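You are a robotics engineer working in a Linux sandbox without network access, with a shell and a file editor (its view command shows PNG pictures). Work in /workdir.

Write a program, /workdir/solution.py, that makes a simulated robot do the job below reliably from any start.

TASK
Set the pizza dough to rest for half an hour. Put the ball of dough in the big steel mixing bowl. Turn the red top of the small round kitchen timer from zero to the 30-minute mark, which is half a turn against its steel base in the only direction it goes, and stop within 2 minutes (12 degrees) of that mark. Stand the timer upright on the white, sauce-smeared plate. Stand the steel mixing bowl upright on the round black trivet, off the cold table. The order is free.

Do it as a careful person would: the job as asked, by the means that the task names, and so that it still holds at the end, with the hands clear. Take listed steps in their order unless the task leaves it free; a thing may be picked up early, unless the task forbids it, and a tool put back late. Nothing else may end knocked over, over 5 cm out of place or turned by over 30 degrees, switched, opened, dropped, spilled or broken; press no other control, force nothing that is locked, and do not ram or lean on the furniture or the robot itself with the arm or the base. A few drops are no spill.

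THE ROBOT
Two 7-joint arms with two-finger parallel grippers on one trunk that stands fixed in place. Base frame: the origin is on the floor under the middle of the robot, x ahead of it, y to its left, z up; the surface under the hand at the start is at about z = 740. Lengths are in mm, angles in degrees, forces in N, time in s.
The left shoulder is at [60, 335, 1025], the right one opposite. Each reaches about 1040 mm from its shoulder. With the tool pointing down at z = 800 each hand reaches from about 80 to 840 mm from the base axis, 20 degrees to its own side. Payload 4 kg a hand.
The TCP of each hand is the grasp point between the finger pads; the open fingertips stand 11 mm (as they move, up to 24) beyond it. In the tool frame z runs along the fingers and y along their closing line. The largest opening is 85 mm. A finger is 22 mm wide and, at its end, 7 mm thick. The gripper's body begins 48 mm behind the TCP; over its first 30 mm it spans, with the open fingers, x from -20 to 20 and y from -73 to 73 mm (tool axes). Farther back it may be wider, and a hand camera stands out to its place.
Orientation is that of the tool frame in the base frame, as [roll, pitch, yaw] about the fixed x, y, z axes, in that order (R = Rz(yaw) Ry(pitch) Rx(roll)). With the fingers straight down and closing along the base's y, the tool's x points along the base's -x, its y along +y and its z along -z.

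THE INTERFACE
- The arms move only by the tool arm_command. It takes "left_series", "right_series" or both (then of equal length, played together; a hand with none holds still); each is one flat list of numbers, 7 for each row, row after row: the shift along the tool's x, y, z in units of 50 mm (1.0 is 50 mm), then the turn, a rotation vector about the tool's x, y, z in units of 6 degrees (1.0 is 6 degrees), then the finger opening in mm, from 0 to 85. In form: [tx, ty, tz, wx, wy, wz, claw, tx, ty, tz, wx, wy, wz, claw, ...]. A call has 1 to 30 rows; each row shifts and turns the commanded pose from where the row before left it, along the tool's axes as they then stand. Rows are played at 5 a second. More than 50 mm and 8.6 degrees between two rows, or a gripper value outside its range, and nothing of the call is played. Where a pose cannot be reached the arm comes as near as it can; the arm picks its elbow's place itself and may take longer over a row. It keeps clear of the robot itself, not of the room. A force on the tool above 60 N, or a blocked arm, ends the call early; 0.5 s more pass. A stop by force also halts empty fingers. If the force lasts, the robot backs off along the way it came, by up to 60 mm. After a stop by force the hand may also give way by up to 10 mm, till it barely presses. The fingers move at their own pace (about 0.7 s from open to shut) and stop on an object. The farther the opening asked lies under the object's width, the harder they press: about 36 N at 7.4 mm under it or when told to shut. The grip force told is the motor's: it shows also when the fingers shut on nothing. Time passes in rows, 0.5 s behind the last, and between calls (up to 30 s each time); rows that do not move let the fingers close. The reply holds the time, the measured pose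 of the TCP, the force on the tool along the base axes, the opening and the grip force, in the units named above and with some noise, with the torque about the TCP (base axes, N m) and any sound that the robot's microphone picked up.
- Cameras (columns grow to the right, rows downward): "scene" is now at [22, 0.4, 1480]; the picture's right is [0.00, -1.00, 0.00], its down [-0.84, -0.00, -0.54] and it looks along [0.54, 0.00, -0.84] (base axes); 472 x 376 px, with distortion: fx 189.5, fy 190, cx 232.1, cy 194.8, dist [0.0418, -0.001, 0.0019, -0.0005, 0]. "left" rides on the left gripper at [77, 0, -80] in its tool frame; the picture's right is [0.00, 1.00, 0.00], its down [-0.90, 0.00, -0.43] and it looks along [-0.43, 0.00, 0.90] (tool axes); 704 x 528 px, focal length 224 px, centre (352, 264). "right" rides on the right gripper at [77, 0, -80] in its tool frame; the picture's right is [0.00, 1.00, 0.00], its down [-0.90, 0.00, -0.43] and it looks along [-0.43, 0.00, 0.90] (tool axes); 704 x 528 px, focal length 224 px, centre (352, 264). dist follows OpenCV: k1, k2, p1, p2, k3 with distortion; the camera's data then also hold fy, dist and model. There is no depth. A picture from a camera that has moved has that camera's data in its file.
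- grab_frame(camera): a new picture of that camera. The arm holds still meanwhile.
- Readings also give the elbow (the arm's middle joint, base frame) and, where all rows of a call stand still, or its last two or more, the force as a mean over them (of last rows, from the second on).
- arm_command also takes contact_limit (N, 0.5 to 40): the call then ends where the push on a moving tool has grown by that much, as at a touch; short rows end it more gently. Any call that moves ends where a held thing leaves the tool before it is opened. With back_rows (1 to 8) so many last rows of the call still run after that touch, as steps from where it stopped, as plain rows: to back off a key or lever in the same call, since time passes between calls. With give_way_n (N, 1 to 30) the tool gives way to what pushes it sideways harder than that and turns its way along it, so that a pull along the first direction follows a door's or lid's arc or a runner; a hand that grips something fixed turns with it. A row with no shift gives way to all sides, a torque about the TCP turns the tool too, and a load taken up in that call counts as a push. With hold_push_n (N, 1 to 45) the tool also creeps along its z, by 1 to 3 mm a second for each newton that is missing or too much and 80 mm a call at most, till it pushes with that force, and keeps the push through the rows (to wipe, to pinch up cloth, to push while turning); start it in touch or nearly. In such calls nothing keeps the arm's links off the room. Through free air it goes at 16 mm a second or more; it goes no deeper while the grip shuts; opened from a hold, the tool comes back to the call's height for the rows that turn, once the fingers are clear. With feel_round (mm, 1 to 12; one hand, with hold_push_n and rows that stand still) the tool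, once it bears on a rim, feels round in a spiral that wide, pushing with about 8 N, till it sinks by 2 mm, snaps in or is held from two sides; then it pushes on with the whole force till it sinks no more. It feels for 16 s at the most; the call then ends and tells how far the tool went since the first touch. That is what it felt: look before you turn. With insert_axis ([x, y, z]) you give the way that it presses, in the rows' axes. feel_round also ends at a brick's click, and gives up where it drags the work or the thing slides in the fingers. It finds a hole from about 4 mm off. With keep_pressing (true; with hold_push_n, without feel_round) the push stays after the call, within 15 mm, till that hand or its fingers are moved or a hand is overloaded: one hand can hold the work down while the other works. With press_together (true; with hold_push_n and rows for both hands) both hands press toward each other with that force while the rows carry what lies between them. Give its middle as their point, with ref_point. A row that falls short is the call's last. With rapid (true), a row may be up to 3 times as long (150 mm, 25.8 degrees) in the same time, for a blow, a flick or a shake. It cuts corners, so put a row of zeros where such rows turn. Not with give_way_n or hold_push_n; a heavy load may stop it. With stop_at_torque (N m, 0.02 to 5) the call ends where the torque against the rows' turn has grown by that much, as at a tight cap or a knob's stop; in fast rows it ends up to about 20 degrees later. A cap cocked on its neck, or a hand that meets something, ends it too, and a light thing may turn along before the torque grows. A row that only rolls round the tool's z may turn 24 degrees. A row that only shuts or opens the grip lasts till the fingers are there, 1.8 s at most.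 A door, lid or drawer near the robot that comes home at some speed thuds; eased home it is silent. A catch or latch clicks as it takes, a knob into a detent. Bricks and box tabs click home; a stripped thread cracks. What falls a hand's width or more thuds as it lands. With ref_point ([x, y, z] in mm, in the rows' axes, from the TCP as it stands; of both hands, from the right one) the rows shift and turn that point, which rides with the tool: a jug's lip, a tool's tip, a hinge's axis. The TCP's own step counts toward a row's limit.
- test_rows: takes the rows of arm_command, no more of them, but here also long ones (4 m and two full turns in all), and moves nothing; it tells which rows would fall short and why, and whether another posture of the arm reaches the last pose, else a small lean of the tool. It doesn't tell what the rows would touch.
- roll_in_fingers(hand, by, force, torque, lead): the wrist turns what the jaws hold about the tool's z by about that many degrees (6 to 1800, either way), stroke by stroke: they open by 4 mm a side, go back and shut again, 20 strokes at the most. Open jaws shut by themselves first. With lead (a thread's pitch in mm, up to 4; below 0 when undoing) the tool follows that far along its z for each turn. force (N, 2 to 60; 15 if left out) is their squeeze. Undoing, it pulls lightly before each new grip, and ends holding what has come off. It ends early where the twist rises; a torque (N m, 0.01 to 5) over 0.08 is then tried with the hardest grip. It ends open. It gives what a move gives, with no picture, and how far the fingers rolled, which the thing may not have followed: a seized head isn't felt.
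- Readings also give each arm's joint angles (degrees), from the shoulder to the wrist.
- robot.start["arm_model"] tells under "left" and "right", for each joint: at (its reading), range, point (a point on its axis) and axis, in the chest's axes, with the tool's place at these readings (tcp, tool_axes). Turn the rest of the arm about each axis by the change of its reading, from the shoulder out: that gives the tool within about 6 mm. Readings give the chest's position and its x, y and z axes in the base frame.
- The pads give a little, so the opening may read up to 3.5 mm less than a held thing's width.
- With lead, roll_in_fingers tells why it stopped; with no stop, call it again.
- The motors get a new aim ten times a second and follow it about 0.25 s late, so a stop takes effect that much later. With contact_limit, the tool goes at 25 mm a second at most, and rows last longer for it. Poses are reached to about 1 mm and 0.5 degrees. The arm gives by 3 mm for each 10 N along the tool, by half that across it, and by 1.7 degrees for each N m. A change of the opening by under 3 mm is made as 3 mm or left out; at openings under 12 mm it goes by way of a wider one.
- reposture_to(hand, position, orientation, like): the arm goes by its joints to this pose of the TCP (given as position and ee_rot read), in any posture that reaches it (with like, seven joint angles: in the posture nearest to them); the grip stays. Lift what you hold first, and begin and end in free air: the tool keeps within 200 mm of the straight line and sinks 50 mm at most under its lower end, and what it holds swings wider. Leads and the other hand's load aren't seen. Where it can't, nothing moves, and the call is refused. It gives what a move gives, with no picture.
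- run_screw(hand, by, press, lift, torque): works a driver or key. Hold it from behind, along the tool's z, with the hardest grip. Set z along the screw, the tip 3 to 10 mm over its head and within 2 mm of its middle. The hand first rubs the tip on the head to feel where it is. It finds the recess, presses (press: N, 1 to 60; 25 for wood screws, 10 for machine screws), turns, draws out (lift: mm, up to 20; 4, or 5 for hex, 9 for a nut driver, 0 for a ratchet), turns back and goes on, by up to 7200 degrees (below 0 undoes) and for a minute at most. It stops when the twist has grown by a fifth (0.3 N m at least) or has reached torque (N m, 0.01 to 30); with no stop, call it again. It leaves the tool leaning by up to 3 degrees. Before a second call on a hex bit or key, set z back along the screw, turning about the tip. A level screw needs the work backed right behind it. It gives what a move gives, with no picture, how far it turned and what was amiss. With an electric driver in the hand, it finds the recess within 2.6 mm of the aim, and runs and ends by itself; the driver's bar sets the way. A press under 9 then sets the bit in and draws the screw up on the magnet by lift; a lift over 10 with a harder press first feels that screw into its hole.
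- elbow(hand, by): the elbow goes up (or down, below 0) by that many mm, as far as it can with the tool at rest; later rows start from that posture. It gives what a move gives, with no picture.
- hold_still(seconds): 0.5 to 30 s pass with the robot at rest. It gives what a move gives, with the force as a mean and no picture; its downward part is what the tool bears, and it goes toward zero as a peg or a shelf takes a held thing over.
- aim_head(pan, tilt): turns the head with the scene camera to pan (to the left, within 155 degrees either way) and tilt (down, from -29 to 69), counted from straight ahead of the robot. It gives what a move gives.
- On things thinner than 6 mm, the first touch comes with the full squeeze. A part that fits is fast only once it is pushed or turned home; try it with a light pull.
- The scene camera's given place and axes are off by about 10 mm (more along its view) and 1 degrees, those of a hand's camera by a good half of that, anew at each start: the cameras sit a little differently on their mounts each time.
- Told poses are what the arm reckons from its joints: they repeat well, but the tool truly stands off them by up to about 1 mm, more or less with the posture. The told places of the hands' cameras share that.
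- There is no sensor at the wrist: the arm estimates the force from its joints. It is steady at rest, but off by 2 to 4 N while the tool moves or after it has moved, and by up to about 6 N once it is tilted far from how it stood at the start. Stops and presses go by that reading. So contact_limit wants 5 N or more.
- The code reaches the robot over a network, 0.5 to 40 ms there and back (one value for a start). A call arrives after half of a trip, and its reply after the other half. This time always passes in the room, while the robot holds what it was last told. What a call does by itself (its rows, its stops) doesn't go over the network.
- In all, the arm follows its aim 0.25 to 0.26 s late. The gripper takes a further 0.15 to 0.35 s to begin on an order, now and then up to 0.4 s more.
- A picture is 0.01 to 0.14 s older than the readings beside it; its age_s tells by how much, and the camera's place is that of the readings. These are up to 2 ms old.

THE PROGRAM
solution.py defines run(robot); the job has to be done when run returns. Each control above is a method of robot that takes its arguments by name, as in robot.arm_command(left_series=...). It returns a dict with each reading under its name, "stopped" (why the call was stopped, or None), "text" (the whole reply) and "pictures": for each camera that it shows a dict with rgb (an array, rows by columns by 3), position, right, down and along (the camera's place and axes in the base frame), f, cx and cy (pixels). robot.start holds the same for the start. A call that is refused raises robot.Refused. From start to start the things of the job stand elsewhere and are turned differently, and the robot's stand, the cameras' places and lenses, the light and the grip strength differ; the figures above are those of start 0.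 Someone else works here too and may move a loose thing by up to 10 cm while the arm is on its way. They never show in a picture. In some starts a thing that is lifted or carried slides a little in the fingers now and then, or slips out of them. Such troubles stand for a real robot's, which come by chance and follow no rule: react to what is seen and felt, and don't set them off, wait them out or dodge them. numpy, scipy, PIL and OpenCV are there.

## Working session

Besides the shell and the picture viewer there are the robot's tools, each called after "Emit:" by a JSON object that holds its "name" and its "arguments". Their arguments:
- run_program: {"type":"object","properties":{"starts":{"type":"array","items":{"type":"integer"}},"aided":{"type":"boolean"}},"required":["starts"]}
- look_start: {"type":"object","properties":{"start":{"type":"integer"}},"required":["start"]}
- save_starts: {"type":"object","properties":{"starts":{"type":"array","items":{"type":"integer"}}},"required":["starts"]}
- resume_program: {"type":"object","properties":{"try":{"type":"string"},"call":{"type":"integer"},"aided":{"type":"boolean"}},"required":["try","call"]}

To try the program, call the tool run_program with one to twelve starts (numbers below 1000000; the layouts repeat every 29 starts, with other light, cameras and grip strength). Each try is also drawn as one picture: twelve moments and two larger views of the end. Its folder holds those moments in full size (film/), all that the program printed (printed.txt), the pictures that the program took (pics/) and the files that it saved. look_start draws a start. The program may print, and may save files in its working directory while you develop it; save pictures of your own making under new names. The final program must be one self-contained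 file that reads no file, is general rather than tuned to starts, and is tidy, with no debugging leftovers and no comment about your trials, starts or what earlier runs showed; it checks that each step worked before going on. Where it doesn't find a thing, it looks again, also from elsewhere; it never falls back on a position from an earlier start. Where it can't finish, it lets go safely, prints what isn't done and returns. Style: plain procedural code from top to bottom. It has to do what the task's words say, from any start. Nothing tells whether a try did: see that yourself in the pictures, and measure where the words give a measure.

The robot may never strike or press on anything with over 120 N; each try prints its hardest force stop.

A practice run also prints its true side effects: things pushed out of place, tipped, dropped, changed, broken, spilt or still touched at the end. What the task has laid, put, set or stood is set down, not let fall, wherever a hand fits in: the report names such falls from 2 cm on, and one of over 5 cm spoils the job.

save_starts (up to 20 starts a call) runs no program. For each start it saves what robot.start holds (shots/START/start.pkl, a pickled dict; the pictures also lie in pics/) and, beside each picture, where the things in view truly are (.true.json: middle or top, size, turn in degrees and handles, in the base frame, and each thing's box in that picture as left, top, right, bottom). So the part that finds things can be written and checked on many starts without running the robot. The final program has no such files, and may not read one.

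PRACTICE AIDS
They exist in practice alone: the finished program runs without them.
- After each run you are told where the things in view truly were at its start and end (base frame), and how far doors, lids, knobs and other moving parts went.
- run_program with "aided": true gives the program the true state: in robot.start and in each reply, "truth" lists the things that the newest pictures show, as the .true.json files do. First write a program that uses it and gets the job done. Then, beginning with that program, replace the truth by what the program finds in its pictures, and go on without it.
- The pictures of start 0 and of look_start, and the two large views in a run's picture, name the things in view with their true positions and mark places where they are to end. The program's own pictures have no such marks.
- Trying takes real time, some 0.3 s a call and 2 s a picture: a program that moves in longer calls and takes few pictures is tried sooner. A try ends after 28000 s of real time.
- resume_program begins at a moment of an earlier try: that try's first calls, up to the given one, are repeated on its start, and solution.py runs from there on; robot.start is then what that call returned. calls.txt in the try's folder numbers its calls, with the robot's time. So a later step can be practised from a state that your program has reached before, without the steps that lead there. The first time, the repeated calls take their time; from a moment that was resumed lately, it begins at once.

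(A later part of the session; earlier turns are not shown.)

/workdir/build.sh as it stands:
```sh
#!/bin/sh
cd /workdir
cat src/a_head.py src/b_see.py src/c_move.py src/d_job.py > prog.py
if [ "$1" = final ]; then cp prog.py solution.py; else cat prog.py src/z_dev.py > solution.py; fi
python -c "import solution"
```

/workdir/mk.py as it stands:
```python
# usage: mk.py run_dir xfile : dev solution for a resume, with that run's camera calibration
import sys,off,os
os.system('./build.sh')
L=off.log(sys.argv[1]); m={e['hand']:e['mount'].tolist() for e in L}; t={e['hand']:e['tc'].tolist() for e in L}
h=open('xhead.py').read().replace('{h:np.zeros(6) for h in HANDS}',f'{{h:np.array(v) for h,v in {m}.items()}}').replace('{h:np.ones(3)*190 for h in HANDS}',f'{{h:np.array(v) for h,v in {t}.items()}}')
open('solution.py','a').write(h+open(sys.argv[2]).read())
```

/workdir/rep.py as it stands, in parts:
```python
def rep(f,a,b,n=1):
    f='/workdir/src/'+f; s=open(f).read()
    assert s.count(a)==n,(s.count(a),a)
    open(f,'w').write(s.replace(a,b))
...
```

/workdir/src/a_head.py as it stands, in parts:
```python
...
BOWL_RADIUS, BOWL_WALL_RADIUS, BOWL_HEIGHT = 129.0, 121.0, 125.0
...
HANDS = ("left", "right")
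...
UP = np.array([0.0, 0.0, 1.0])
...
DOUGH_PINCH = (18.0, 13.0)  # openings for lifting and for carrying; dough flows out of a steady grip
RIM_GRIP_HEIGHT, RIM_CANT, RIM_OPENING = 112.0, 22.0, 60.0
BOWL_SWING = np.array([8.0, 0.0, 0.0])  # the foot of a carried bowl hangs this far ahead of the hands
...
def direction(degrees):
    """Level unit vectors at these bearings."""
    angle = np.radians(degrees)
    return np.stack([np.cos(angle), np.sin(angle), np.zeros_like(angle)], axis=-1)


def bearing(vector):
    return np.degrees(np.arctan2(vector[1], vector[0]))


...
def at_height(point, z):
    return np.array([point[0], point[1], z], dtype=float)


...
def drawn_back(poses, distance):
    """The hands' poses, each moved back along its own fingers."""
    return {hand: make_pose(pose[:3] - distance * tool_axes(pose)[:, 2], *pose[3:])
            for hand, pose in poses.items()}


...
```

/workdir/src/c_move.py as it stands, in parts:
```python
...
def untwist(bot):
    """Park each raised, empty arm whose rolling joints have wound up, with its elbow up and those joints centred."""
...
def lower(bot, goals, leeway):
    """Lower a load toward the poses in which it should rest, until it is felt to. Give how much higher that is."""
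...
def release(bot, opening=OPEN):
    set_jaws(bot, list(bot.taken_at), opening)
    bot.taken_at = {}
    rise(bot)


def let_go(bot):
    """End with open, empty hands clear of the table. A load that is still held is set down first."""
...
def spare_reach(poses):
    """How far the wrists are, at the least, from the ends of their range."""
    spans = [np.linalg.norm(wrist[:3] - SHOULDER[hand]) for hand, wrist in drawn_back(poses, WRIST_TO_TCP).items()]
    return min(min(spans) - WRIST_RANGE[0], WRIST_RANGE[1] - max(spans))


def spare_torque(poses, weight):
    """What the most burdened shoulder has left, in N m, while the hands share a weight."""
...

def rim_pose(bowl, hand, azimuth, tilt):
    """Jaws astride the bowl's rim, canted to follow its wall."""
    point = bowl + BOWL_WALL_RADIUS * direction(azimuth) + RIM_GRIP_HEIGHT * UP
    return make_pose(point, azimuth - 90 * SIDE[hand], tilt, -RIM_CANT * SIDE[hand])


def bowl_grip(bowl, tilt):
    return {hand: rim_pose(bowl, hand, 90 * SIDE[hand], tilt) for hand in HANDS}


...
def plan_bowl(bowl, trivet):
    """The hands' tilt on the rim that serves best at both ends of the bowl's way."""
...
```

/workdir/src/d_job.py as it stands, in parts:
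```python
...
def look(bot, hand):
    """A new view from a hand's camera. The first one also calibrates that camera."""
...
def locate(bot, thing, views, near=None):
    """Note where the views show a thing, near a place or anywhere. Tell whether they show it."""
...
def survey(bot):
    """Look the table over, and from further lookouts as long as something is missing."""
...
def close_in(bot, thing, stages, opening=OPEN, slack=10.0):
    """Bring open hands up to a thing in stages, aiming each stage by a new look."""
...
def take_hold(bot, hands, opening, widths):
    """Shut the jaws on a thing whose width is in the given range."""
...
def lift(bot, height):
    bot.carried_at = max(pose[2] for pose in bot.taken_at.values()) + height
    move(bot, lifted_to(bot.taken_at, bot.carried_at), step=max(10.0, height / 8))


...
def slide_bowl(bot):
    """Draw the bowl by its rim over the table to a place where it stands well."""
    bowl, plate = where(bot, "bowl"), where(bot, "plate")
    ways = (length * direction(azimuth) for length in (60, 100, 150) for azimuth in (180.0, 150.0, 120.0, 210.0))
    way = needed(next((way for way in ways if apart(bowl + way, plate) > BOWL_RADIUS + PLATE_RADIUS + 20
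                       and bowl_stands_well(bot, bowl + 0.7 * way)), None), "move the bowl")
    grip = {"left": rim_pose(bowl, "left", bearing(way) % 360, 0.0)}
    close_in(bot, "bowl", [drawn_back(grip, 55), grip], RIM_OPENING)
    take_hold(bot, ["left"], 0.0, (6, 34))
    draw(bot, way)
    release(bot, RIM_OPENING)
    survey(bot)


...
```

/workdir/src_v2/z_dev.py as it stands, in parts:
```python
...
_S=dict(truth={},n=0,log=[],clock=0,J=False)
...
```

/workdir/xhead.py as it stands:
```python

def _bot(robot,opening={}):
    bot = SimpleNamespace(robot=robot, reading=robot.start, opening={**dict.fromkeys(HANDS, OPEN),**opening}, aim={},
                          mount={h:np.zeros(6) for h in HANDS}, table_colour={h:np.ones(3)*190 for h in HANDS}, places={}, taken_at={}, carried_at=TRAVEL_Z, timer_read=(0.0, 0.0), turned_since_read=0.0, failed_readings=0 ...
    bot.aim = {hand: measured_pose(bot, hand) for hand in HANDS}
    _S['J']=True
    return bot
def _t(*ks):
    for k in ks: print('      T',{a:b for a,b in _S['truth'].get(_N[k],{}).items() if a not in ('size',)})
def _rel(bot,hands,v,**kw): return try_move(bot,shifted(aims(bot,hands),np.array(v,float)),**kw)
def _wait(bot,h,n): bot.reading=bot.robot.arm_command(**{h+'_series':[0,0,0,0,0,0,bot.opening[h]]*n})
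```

View /workdir/runs/027_start99/film.png

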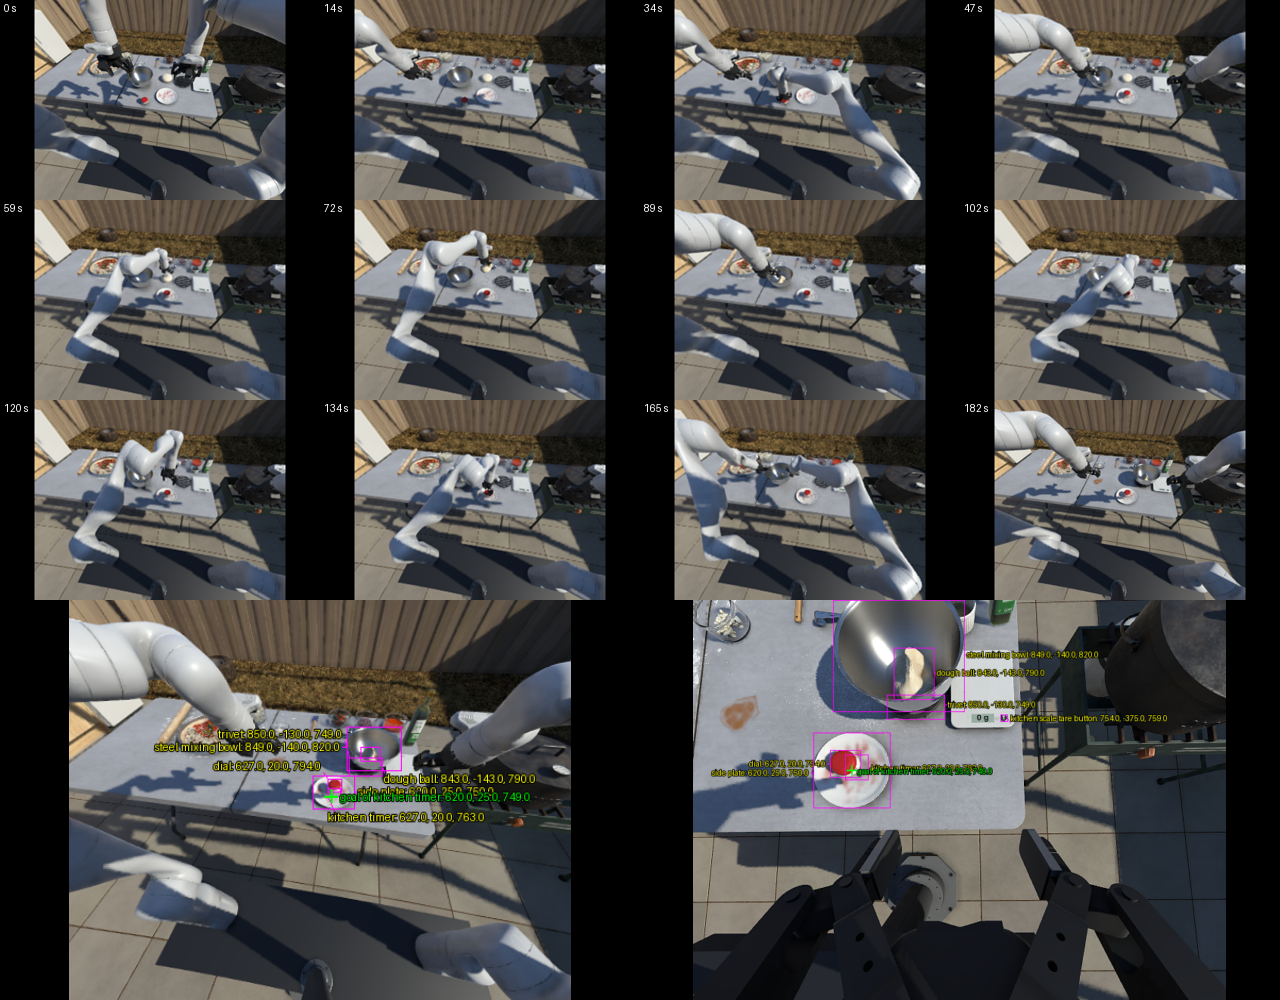

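```bash
cd /workdir && ./build.sh && python - <<'E'
import json,glob,numpy as np,prog as P
for n in range(29):
    t={}
    for f in glob.glob(f'shots/{n}/**/*.true.json',recursive=True):
        j=json.load(open(f)); j=j['things'] if isinstance(j,dict) else j
        t.update({x['name']:x for x in j})
    if 'trivet' not in t or 'steel mixing bowl' not in t: print(n,list(t)); continue
    b=P.at_height(t['steel mixing bowl']['centre'],740); tr=P.at_height(t['trivet']['centre'],740)
    out=[]
    for tilt in (40,45,50,55):
        g=[P.bowl_grip(p,tilt) for p in (b,tr+36*P.UP)]
        out.append(f"{P.spare_reach(g[0]):4.0f},{P.spare_reach(g[1]):3.0f},{P.spare_torque(g[1],9.5):4.1f}")
    print(n,b[:2],tr[:2],P.plan_bowl(b,tr),' | '.join(out))
E
grep "put_bowl_on_trivet" runs/016_start76/printed.txt | cut -c1-260
```

```text
0 [690. 276.] [ 828. -212.] 45.0  134, 58, 0.2 |  144, 73, 0.6 |  126, 86, 0.8 |  108, 96, 1.0
1 [681. 279.] [ 842. -161.] 40.0  138, 70, 0.8 |  139, 86, 1.1 |  118,100, 1.4 |  100,112, 1.6
2 [715. 293.] [ 800. -180.] 40.0  104, 98, 2.0 |  115,113, 2.4 |  123,127, 2.6 |  128,137, 2.7
3 [735. 273.] [ 850. -180.] 50.0  102, 54, 0.1 |  114, 70, 0.4 |  123, 84, 0.7 |  129, 95, 0.9
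4 [745. 279.] [ 848. -210.] 55.0   90, 42,-0.5 |  102, 57,-0.1 |  111, 70, 0.1 |  118, 81, 0.3
5 [719. 242.] [ 750. -230.] 40.0  134,113, 2.8 |  146,127, 3.0 |  144,138, 3.2 |  126,147, 3.3
6 [729. 226.] [ 850. -230.] 55.0  136, 30,-1.0 |  148, 45,-0.7 |  150, 58,-0.4 |  133, 68,-0.2
7 [768. 270.] [ 789. -174.] 40.0   78,110, 2.6 |   90,126, 2.9 |  100,139, 3.1 |  107,150, 3.3
8 [666. 198.] [ 750. -230.] 40.0  126,113, 2.8 |  104,127, 3.0 |   83,138, 3.2 |   66,147, 3.3
9 [748. 209.] [ 800. -230.] 40.0  130, 72, 0.9 |  144, 86, 1.2 |  154, 99, 1.4 |  148,108, 1.6
10 [742. 232.] [ 800. -180.] 40.0  122, 98, 2.0 |  135,113, 2.4 |  145,127, 2.6 |  146,137, 2.7
11 [742. 231.] [ 800. -180.] 40.0  122, 98, 2.0 |  135,113, 2.4 |  145,127, 2.6 |  146,137, 2.7
12 [764. 311.] [ 850. -130.] 40.0   55, 75, 1.0 |   67, 93, 1.4 |   75,107, 1.7 |   82,120, 1.9
13 [765. 276.] [ 826. -158.] 40.0   77, 85, 1.5 |   89,102, 1.8 |   99,116, 2.1 |  105,127, 2.2
14 [699. 273.] [ 800. -130.] 40.0  129,120, 3.1 |  140,137, 3.4 |  133,152, 3.6 |  115,164, 3.8
15 [695. 302.] [ 857. -107.] 40.0  112, 77, 1.1 |  122, 95, 1.5 |  130,111, 1.8 |  121,124, 2.0
16 [737. 281.] [ 800. -180.] 40.0   95, 98, 2.0 |  107,113, 2.4 |  116,127, 2.6 |  122,137, 2.7
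17 [680. 275.] [ 774. -165.] 40.0  142,127, 3.4 |  137,143, 3.7 |  116,157, 3.9 |   98,167, 4.0
18 [754. 211.] [ 850. -180.] 50.0  124, 54, 0.1 |  138, 70, 0.4 |  148, 84, 0.7 |  155, 95, 0.9
19 [772. 242.] [ 850. -230.] 55.0   92, 30,-1.0 |  105, 45,-0.7 |  115, 58,-0.4 |  123, 68,-0.2
20 [711. 273.] [ 800. -230.] 40.0  120, 72, 0.9 |  131, 86, 1.2 |  140, 99, 1.4 |  127,108, 1.6
21 [635. 284.] [ 750. -230.] 40.0  121,113, 2.8 |   98,127, 3.0 |   77,138, 3.2 |   59,147, 3.3
22 [715. 251.] [ 800. -180.] 40.0  131, 98, 2.0 |  143,113, 2.4 |  142,127, 2.6 |  124,137, 2.7
23 [689. 234.] [ 750. -180.] 40.0  156,140, 4.0 |  133,155, 4.2 |  113,167, 4.4 |   95,148, 4.5
24 [747. 199.] [ 750. -180.] 40.0  137,140, 4.0 |  150,155, 4.2 |  161,167, 4.4 |  146,148, 4.5
25 [675. 331.] [ 800. -180.] 40.0  105, 98, 2.0 |  114,113, 2.4 |  121,127, 2.6 |  115,137, 2.7
26 [793. 287.] [ 808. -222.] 40.0   48, 69, 0.8 |   60, 84, 1.1 |   70, 97, 1.3 |   77,106, 1.5
27 [679. 272.] [ 750. -180.] 40.0  144,140, 4.0 |  135,155, 4.2 |  114,167, 4.4 |   96,148, 4.5
28 [802. 338.] [ 817. -162.] 45.0    9, 91, 1.8 |   20,108, 2.1 |   29,122, 2.3 |   36,133, 2.5
#101 t165.6 travel<close_in<put_bowl_on_trivet L [707.8 345.3 931.4] F[ 0.9 -1.1  0.3] gap 60.5/0.1 R [706.   79.3 927.3] F[-0.3  1.3 -1.2] gap 59.8/0.1 T[754.0, 211.0, 802.0]/0
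#104 t169.0 close_in<put_bowl_on_trivet L [707.  348.1 885.2] F[ 0.  -1.3  0.3] gap 60.5/0.0 R [705.1  80.3 881.2] F[-1.3  0.4  0. ] gap 59.8/0.1 T[754.0, 211.0, 802.0]/0
#107 t172.2 close_in<put_bowl_on_trivet L [755.6 328.1 853.3] F[-0.4 -0.4  0.1] gap 60.5/0.1 R [752.4  86.6 849.3] F[-0.9  1.   0. ] gap 59.8/0.1 T[754.0, 211.0, 802.0]/0
#108 t173.8 set_jaws<take_hold<put_bowl_on_trivet L [753.5 329.7 853.3] F[-2.6  1.7 -1.1] gap 17.8/35.0 R [753.4  81.8 849.3] F[ 3.3 -1.4 -0.3] gap 21.7/34.2 T[749.0, 203.0, 805.0]/4
#109 t175.3 lift<put_bowl_on_trivet L [753.  328.2 891.9] F[-3.3  0.7 -8.4] gap 17.8/35.4 R [754.1  80.1 887.5] F[ 3.  -1.4 -6.1] gap 21.7/34.5 T[750.0, 202.0, 843.0]/4
#110 t178.2 put_bowl_on_trivet L [806.4 126.5 889.5] F[-1.3  3.7 -3.8] gap 17.5/35.3 R [ 806.9 -123.3  888.5] F[ 2.4 -1.9 -3.5] gap 21.3/34.9 T[804.0, -2.0, 841.0]/6
#112 t179.4 put_bowl_on_trivet L [815.6  89.  892. ] F[-3.2  6.7 -3.4] gap 10.8/33.0 R [ 815.3 -159.5  886. ] F[ 1.2 -3.2 -6.2] gap 21.3/34.8 T[814.0, -39.0, 836.0]/7
#114 t181.8 put_bowl_on_trivet L [843.5 -57.5 893.1] F[-2.8  5.4 -2. ] gap 10.1/33.3 R [ 842.5 -306.   885.9] F[ 3.5 -3.8 -6.4] gap 20.3/35.0 T[843.0, -185.0, 836.0]/7
#115 t183.7 lower<put_bowl_on_trivet L [843.4 -60.1 883.3] F[0.  2.5 0.4] gap 8.0/34.1 R [ 843.  -308.7  872.4] F[ 1.7 -1.4 -2.6] gap 20.3/34.6 T[843.0, -187.0, 825.0]/6 stopped in row 7 (right hand): the force on the tool changed by as much as was asked; the 
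#116 t185.4 lower<put_bowl_on_trivet L [844.2 -62.3 883.9] F[-3.   2.7 -1. ] gap 7.3/34.4 R [ 843.4 -310.8  869.5] F[ 2.9 -0.6 -3.1] gap 19.9/34.9 T[843.0, -188.0, 824.0]/5 stopped in row 6 (left hand): the force on the tool changed by as much as was asked; th
#117 t187.1 set_jaws<release<put_bowl_on_trivet L [843.7 -61.  882.9] F[2.2 0.7 0.8] gap 59.8/0.0 R [ 843.2 -309.3  870.9] F[-1.   1.8 -0.7] gap 59.5/0.0 T[848.0, -187.0, 820.0]/0
#118 t188.4 rise<release<put_bowl_on_trivet L [844.3 -60.8 928.9] F[ 1.7  0.  -1.7] gap 59.8/0.0 R [ 842.3 -309.1  932.2] F[-0.3  1.2 -1.6] gap 59.5/0.1 T[848.0, -187.0, 820.0]/0
```

```bash
cd /workdir && cat > x7.py <<'E'
def _run(robot):
    global RIM_GRIP_HEIGHT, RIM_CANT
    bot=_bot(robot); _S['J']=False
    survey(bot); untwist(bot)
    for tilt,h,cant in ((40,112,22),(40,104,22),(50,108,22),(55,108,22),(40,104,14),(50,108,14)):
        RIM_GRIP_HEIGHT,RIM_CANT=h,cant
        print('=====',tilt,h,cant)
        try:
            grip=bowl_grip(bot.places['bowl'],tilt)
            close_in(bot,'bowl',[drawn_back(grip,60),grip],RIM_OPENING)
            take_hold(bot,HANDS,0.0,(3,44))
            lift(bot,47)
            for k in range(2):
                _rel(bot,HANDS,(40,-300,0),step=18.); _rel(bot,HANDS,(-40,300,0),step=18.)
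            lower(bot,bot.taken_at,8)
            release(bot,RIM_OPENING)
        except Setback as e:
            print('SETBACK',e); let_go(bot)
        locate(bot,'bowl',[look(bot,'left')],bot.places['bowl'])
E
python mk.py runs/026_start99 x7.py
```

```text
(no output)
```

Emit:
{"name": "resume_program", "arguments": {"try": "026_start99", "call": 82, "aided": true}}

```text
start 99: the program ran to its end; ended at 360 s after 109 calls; force stops 0; side effects: none; picture: runs/028_start99/film.png
truly, at the start (base frame, mm): dough ball middle [870.0, 50.0, 765.0]; steel mixing bowl middle [764.0, 311.0, 802.0], turned 72.0 degrees; dial middle [513.0, 212.0, 788.0], turned to 0.0 degrees (shut 0.0, open 355.0); kitchen timer middle [513.0, 212.0, 757.0], turned -91.0 degrees; side plate middle [620.0, 25.0, 750.0], turned 174.0 degrees; trivet middle [850.0, -130.0, 749.0], turned -90.0 degrees
truly, at the end (base frame, mm): dough ball middle [803.0, 316.0, 772.0]; steel mixing bowl middle [810.0, 319.0, 802.0], turned 64.0 degrees; dial middle [627.0, 20.0, 794.0], turned to 157.0 degrees (shut 0.0, open 355.0); kitchen timer middle [627.0, 20.0, 763.0], turned -94.0 degrees; side plate middle [620.0, 25.0, 750.0], turned 174.0 degrees; trivet middle [850.0, -130.0, 749.0], turned -90.0 degrees; green pepper strip middle [867.0, 670.0, 758.0], turned -90.0 degrees; small glass bowl middle [1053.0, 399.0, 764.0], turned -90.0 degrees; red pepper strip middle [967.0, 644.0, 757.0], turned -90.0 degrees; green pepper strip middle [915.0, 690.0, 759.0], turned -90.0 degrees; onion sliver middle [987.0, 656.0, 756.0], turned -90.0 degrees; red pepper strip middle [829.0, 721.0, 757.0], turned -90.0 degrees; green pepper strip middle [869.0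, 722.0, 762.0], turned -90.0 degrees; red pepper strip middle [860.0, 723.0, 758.0], turned -90.0 degrees; red pepper strip middle [1006.0, 671.0, 757.0], turned -90.0 degrees; red pepper strip middle [887.0, 740.0, 758.0], turned -90.0 degrees
truly, parts that move: dial turns from 0 (shut) to 355 (open) degrees: 0 at the start, 0 to 178.6 on the way, 157 at the end; kitchen scale tare button slides from 0 (shut) to 2 (open) mm: -0 at the start, -0 to -0 on the way, -0 at the end
```

```bash
cd /workdir && grep -v "^     " runs/028_start99/printed.txt | grep -v "travel\|rise" | sed -e 's/stopped in row.*/STOP/' | cut -c1-220
```

```text
#1 t145.6 survey L [ 480.4  260.2 1080.4] F[ 2.5 -1.8  0.8] gap 85.1/0.1 R [ 480.8 -259.9 1080.1] F[ 1.9 -1.2 -1. ] gap 85.1/0.0
#4 t152.7 untwist L [ 450.4  430.5 1060. ] F[ 0.2 -0.4  0.9] gap 85.1/0.1
===== 40 112 22
#8 t159.6 close_in L [727.5 450.2 895.2] F[ 2.  -0.9  2.7] gap 60.5/0.0 R [727.8 173.9 894.3] F[ 0.1 -2.6  1.7] gap 60.1/0.1
#11 t162.6 close_in L [765.9 433.8 852.6] F[1.9 0.4 3.5] gap 60.5/0.0 R [764.9 192.7 851.4] F[ 0.5 -3.2  1.1] gap 60.1/0.2
#12 t163.9 set_jaws<take_hold L [765.1 438.5 852.2] F[-0.2  1.6  2.3] gap 18.7/35.1 R [767.  187.9 849.4] F[ 1.9 -4.6  0.7] gap 19.6/34.6
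#13 t165.4 lift L [764.1 438.1 894.8] F[ 0.6  2.5 -6.4] gap 18.5/34.7 R [765.7 187.5 893.4] F[ 2.1 -5.5 -4.6] gap 19.6/35.4
#14 t169.3  L [805.3 137.7 895.7] F[-0.9  3.4 -3.1] gap 18.5/34.4 R [ 806.1 -112.5  896.2] F[ 3.1 -4.5 -4.4] gap 19.6/35.0
#15 t173.2  L [764.  438.  896.6] F[ 0.5  1.6 -5.3] gap 18.5/34.9 R [766.6 187.2 895.6] F[ 1.6 -6.8 -2.9] gap 19.6/34.2
#16 t177.2  L [805.3 137.7 895.7] F[ 0.8  4.1 -4.4] gap 18.0/34.5 R [ 806.8 -112.9  896.7] F[ 2.3 -5.1 -4.1] gap 20.0/34.8
#17 t181.1  L [764.3 438.3 896.9] F[ 0.5  1.1 -4.4] gap 18.0/34.8 R [766.7 187.5 895.4] F[ 2.6 -5.7 -1.8] gap 19.6/34.6
#18 t184.5 lower L [765.7 438.4 853.4] F[ 0.9  0.4 -0.4] gap 17.2/34.5 R [767.8 187.9 853.2] F[ 2.1 -2.1 -0.7] gap 19.6/34.3 STOP
#19 t186.2 set_jaws<release L [765.6 438.5 853.9] F[ 1.  -0.5  1.1] gap 60.1/0.1 R [768.  187.4 852.9] F[ 0.6 -2.1 -0.3] gap 60.1/0.1
===== 40 104 22
#25 t191.7 close_in L [729.6 449.1 886.1] F[ 1.5 -0.7  3.6] gap 60.1/0.0 R [729.6 173.2 886.9] F[ 1.1 -2.4  0.6] gap 60.1/0.1
#28 t195.5 close_in L [765.4 432.8 844.5] F[ 0.6 -1.   1.8] gap 60.1/0.1 R [765.8 191.7 844.7] F[ 1.6 -1.8  1.1] gap 60.1/0.0
#29 t197.0 set_jaws<take_hold L [764.6 433.4 844.5] F[ 0.  -2.8  1.1] gap 19.1/34.2 R [765.6 190.1 843.6] F[ 3.4 -2.1  0.3] gap 21.6/33.4
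#30 t198.5 lift L [764.2 434.1 890.2] F[-1.4 -2.  -3.2] gap 18.0/35.1 R [766.5 190.5 892.8] F[ 3.4 -2.1 -6.1] gap 20.5/34.5
#31 t202.4  L [804.  132.9 891.8] F[ 0.8  0.7 -2.3] gap 18.0/34.4 R [ 807.2 -110.3  893.3] F[ 2.5 -2.1 -5.8] gap 20.5/34.0
#32 t206.3  L [764.2 434.  891.4] F[-2.1 -2.5 -4.6] gap 18.0/34.7 R [766.5 190.3 891.1] F[ 5.7 -1.9 -4. ] gap 20.0/34.0
#33 t210.2  L [803.4 133.  890.2] F[-3.4  1.5 -3.5] gap 17.2/34.8 R [ 807.7 -111.   894.1] F[ 4.3 -2.9 -2.7] gap 19.6/34.4
#34 t214.2  L [764.4 433.  890.5] F[-3.5 -1.8 -3.8] gap 17.2/34.5 R [767.8 188.7 892. ] F[ 6.7 -1.7 -3.4] gap 18.7/34.9
#35 t217.4 lower L [764.8 433.3 847.4] F[-0.3  0.4 -2.6] gap 16.5/34.7 R [768.6 189.  849.8] F[ 3.1 -2.  -2.3] gap 18.7/35.2 STOP
#36 t218.9 lower L [766.  432.3 846.5] F[-0.5 -0.7 -2. ] gap 16.7/35.3 R [768.5 187.9 849.4] F[ 2.9 -1.2 -1.8] gap 18.7/34.7 STOP
#37 t220.6 set_jaws<release L [766.  432.7 847.3] F[ 3.2 -2.2  2.2] gap 60.1/0.1 R [768.3 188.1 849.7] F[ 1.2 -2.6  0.3] gap 60.1/0.1
===== 50 108 22
#43 t227.5 close_in L [724.7 438.7 883.2] F[ 2.5 -0.8  2.6] gap 60.1/0.0 R [725.3 169.2 884.2] F[ 0.6 -2.   0.6] gap 60.1/0.1
#46 t231.5 close_in L [769.1 419.  847.5] F[ 1.5 -1.2  2.5] gap 60.1/0.0 R [770.7 178.5 848.2] F[-0.3 -2.9  1.3] gap 60.1/0.1
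#47 t233.8 set_jaws<take_hold L [768.9 422.2 847.6] F[2.  1.2 1.5] gap 20.9/35.3 R [770.1 176.6 848. ] F[ 0.7 -4.7  0. ] gap 22.4/34.0
#48 t235.3 lift L [768.2 421.7 892.2] F[ 1.5  2.7 -2.9] gap 20.0/34.4 R [771.9 175.8 890.7] F[ 2.7 -5.6 -6.1] gap 21.1/35.0
#49 t239.2  L [808.4 121.9 889.6] F[-0.7  5.4 -1.5] gap 19.6/34.8 R [ 811.9 -124.3  890.7] F[ 2.9 -4.6 -6.4] gap 21.1/34.5
#50 t243.1  L [768.2 422.1 891.7] F[ 2.2  3.  -3.2] gap 19.6/34.9 R [772.9 175.7 892.4] F[ 1.6 -7.1 -3.2] gap 21.6/34.9
#51 t247.0  L [807.9 121.9 889.2] F[ 2.4  5.2 -0.6] gap 19.1/34.8 R [ 812.2 -124.4  891.1] F[ 2.8 -6.9 -4.7] gap 21.1/35.3
#52 t250.9  L [767.3 420.8 891.3] F[-1.   3.8 -3.3] gap 18.0/35.3 R [773.9 174.1 891.1] F[ 4.2 -8.3 -4.1] gap 21.1/35.3
#53 t254.1 lower L [767.4 421.9 851.8] F[1.  1.3 0.8] gap 17.6/34.8 R [773.3 174.9 852. ] F[ 2.3 -2.8 -1.2] gap 21.1/35.2 STOP
#54 t256.2 set_jaws<release L [767.4 422.  852.1] F[ 2.2 -2.   1.9] gap 60.7/0.1 R [772.3 173.1 850.9] F[ 0.4 -2.  -0.3] gap 60.5/0.0
===== 55 108 22
#60 t263.1 close_in L [725.9 429.  879.2] F[ 1.9 -0.6  3.2] gap 60.7/0.0 R [725.  161.6 880.6] F[ 1.2 -3.   0.3] gap 60.5/0.1
#63 t266.1 close_in L [772.2 410.4 847.6] F[ 1.1 -0.3  2.4] gap 60.7/0.1 R [771.6 169.3 849. ] F[-0.9 -2.6 -0.9] gap 60.5/0.3
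#64 t267.6 set_jaws<take_hold L [771.9 412.2 849.7] F[ 2.1 -1.   6.7] gap 22.9/34.4 R [769.7 167.8 849.9] F[-0.9 -2.5  2.1] gap 21.6/34.4
#65 t269.1 lift L [772.3 412.8 892.4] F[ 4.5  1.2 -3.9] gap 21.1/34.9 R [770.2 165.9 889.9] F[ 0.2 -4.9 -5.7] gap 18.7/34.6
#66 t273.0  L [812.  113.5 890.7] F[ 6.1  2.7 -1.2] gap 21.1/34.8 R [ 810.1 -133.7  890.9] F[-0.5 -4.9 -5.3] gap 18.7/33.9
#67 t276.9  L [771.5 412.  891.3] F[ 3.9  3.2 -0.6] gap 21.6/34.9 R [772.2 164.4 891. ] F[ 1.  -6.5 -6.2] gap 18.0/34.6
#68 t280.8  L [810.3 113.3 889.7] F[ 3.8  3.5 -0.9] gap 20.9/34.5 R [ 811.4 -134.4  892.8] F[ 1.4 -4.6 -6.4] gap 18.0/34.5
#69 t284.7  L [772.6 411.6 893.3] F[ 4.   2.2 -1.6] gap 20.0/34.4 R [771.5 164.6 890.4] F[-0.4 -6.8 -6.2] gap 16.7/34.6
#70 t287.5 lower L [773.3 411.4 862.3] F[4.4 1.4 0.7] gap 20.0/35.0 R [771.7 164.8 857.1] F[-0.8 -4.  -1.4] gap 16.1/34.7 STOP
#71 t288.9 lower L [773.3 412.7 861.2] F[3.3 2.2 1.9] gap 20.0/34.9 R [772.3 165.9 857.9] F[ 0.6 -4.3 -2. ] gap 16.1/34.1 STOP
#72 t290.3 set_jaws<release L [772.4 410.6 860.4] F[ 3.4 -0.3  1.3] gap 60.1/0.0 R [772.4 166.3 858.4] F[ 1.7 -1.5 -0.2] gap 60.5/0.0
===== 40 104 14
#78 t296.7 close_in L [755.2 435.6 889. ] F[ 2.3 -1.3  2. ] gap 60.1/0.0 R [754.7 172.  888.3] F[ 1.3 -2.6  1. ] gap 60.5/0.0
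#81 t299.8 close_in L [792.2 425.9 844. ] F[ 1.9 -1.2  2.5] gap 60.1/0.1 R [791.9 184.7 843. ] F[ 1.1 -1.9  0.7] gap 60.5/0.0
#82 t301.3 set_jaws<take_hold L [792.1 425.9 844.2] F[ 1.7 -0.7  3.3] gap 18.5/34.4 R [792.5 183.  842.1] F[ 3.5 -1.7  0.2] gap 16.7/34.9
#83 t302.8 lift L [793.  427.5 889.5] F[ 5.3 -1.2 -3.9] gap 17.2/33.5 R [789.  185.  874.4] F[-4.  -4.5 -4.6] gap 15.2/34.7
#84 t306.7  L [833.4 126.5 892.2] F[ 1.8  1.4 -0.9] gap 16.7/34.5 R [ 831.  -117.3  890.2] F[ 1.  -4.2 -7.5] gap 15.2/34.8
#85 t310.6  L [792.9 428.7 889.1] F[ 2.8  2.7 -3.3] gap 15.2/34.7 R [791.8 184.1 889.8] F[-1.6 -7.7 -3.1] gap 14.7/35.0
#86 t314.6  L [833.1 129.2 890.1] F[ 4.7  3.  -0.6] gap 15.2/35.1 R [ 831.1 -115.6  891.6] F[-0.9 -5.6 -6.1] gap 14.3/34.9
#87 t318.5  L [792.4 429.3 888.8] F[ 4.1  2.1 -4.1] gap 15.2/34.4 R [792.2 183.7 890.3] F[-1.9 -8.2 -2.6] gap 14.3/35.3
#88 t321.5 lower L [792.  430.4 849.3] F[3.3 1.1 1.3] gap 15.2/34.3 R [790.8 184.8 853.7] F[-0.3 -5.4 -4.2] gap 14.3/34.4 STOP
#89 t323.2 lower L [792.8 431.9 848.1] F[3.7 1.4 1.4] gap 15.2/34.9 R [791.9 186.1 853.1] F[-0.5 -5.8 -4.4] gap 14.7/34.3 STOP
#90 t325.1 set_jaws<release L [792.9 430.5 848.5] F[ 2.  -1.1  2.9] gap 60.5/0.0 R [791.8 186.3 853.4] F[ 0.6 -0.9  0.8] gap 60.1/0.1
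===== 50 108 14
#96 t331.5 close_in L [762.1 443.4 885.8] F[ 1.  -0.6  3.3] gap 60.5/0.1 R [761.6 182.1 885.9] F[ 0.9 -1.3 -0.1] gap 60.1/0.1
#99 t334.5 close_in L [807.2 435.3 848.8] F[ 1.9 -1.5  2.2] gap 60.5/0.0 R [805.6 193.4 848.6] F[ 0.6 -1.6  0.6] gap 60.1/0.1
#100 t336.2 set_jaws<take_hold L [807.2 435.1 848.7] F[ 0.2 -1.5  2.5] gap 19.6/34.8 R [805.6 191.8 847.8] F[ 2.1 -2.5  0.7] gap 16.7/35.0
#101 t337.9 lift L [806.9 435.1 895.7] F[ 4.9 -1.3 -2.9] gap 20.5/34.8 R [802.5 192.4 877. ] F[ 0.  -1.2 -5.8] gap 15.2/34.8
#102 t341.9  L [846.9 136.9 895. ] F[ 5.   1.6 -1.7] gap 20.0/34.7 R [ 844.7 -107.1  894.8] F[-0.5 -2.8 -5. ] gap 16.1/34.9
#103 t345.8  L [806.9 436.1 894.6] F[ 3.9  1.1 -3. ] gap 20.0/34.7 R [805.4 192.3 891.2] F[ 0.6 -5.9 -4.4] gap 16.1/34.5
#104 t349.7  L [846.1 137.4 895.6] F[ 5.7  1.1 -2.7] gap 18.5/35.2 R [ 844.4 -107.   895.1] F[-1.7 -3.8 -5.2] gap 15.2/35.1
#105 t353.6  L [807.8 436.2 895.6] F[ 5.4  1.8 -3.9] gap 18.5/34.8 R [804.5 191.6 893.5] F[-0.8 -5.9 -3.9] gap 15.2/35.1
#106 t356.9 lower L [808.2 436.7 852.9] F[ 2.8  0.4 -3.1] gap 18.5/35.1 R [805.1 192.  850.7] F[-0.7 -4.4 -4.1] gap 14.7/35.0 STOP
#107 t358.9 set_jaws<release L [807.5 435.8 852.9] F[ 1.9 -1.6  3. ] gap 60.5/0.0 R [805.7 193.  850.8] F[ 1.2 -2.2  0.4] gap 60.1/0.2
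END clock 360.2 calls 109 cpu 4.1
```

```bash
cd /workdir && python - <<'E'
from rep import rep
rep('a_head.py','RIM_GRIP_HEIGHT, RIM_CANT, RIM_OPENING = 112.0, 22.0, 60.0','RIM_GRIP_DEPTH, RIM_CANT, RIM_OPENING = 26.0, 22.0, 60.0',1)
rep('c_move.py','''def rim_pose(bowl, hand, azimuth, tilt):
    """Jaws astride the bowl's rim, canted to follow its wall."""
    point = bowl + BOWL_WALL_RADIUS * direction(azimuth) + RIM_GRIP_HEIGHT * UP
''','''def rim_pose(bowl, hand, azimuth, tilt, depth=RIM_GRIP_DEPTH):
    """Jaws astride the bowl's rim, canted to follow its wall, with the rim that far behind the TCP."""
    point = bowl + BOWL_WALL_RADIUS * direction(azimuth) + (BOWL_HEIGHT - depth * np.cos(np.radians(tilt))) * UP
''',1)
rep('d_job.py','rim_pose(bowl, "left", bearing(way) % 360, 0.0)','rim_pose(bowl, "left", bearing(way) % 360, 0.0, RIM_GRIP_DEPTH / 2)',1)
E
./build.sh; cat sm.sh; python -c "print([(s,s%29) for s in (128,120,122,135,134,144,142,116,119,157,131,123)])"
```

```text
#!/bin/sh
# summary of a run's logs
for d in runs/$1*; do echo "== $d"; grep -E "read_dial|Setback|holds_dough|END|NOT|Error" $d/printed.txt | cut -c1-130 | sed 's/     */ /g; s/bowl_holds_dough -> //; s/read_dial -> /dial /; s/Setback in /!/' | tr '\n' '|' | cut -c1-900; echo; done
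[(128, 12), (120, 4), (122, 6), (135, 19), (134, 18), (144, 28), (142, 26), (116, 0), (119, 3), (157, 12), (131, 15), (123, 7)]
```

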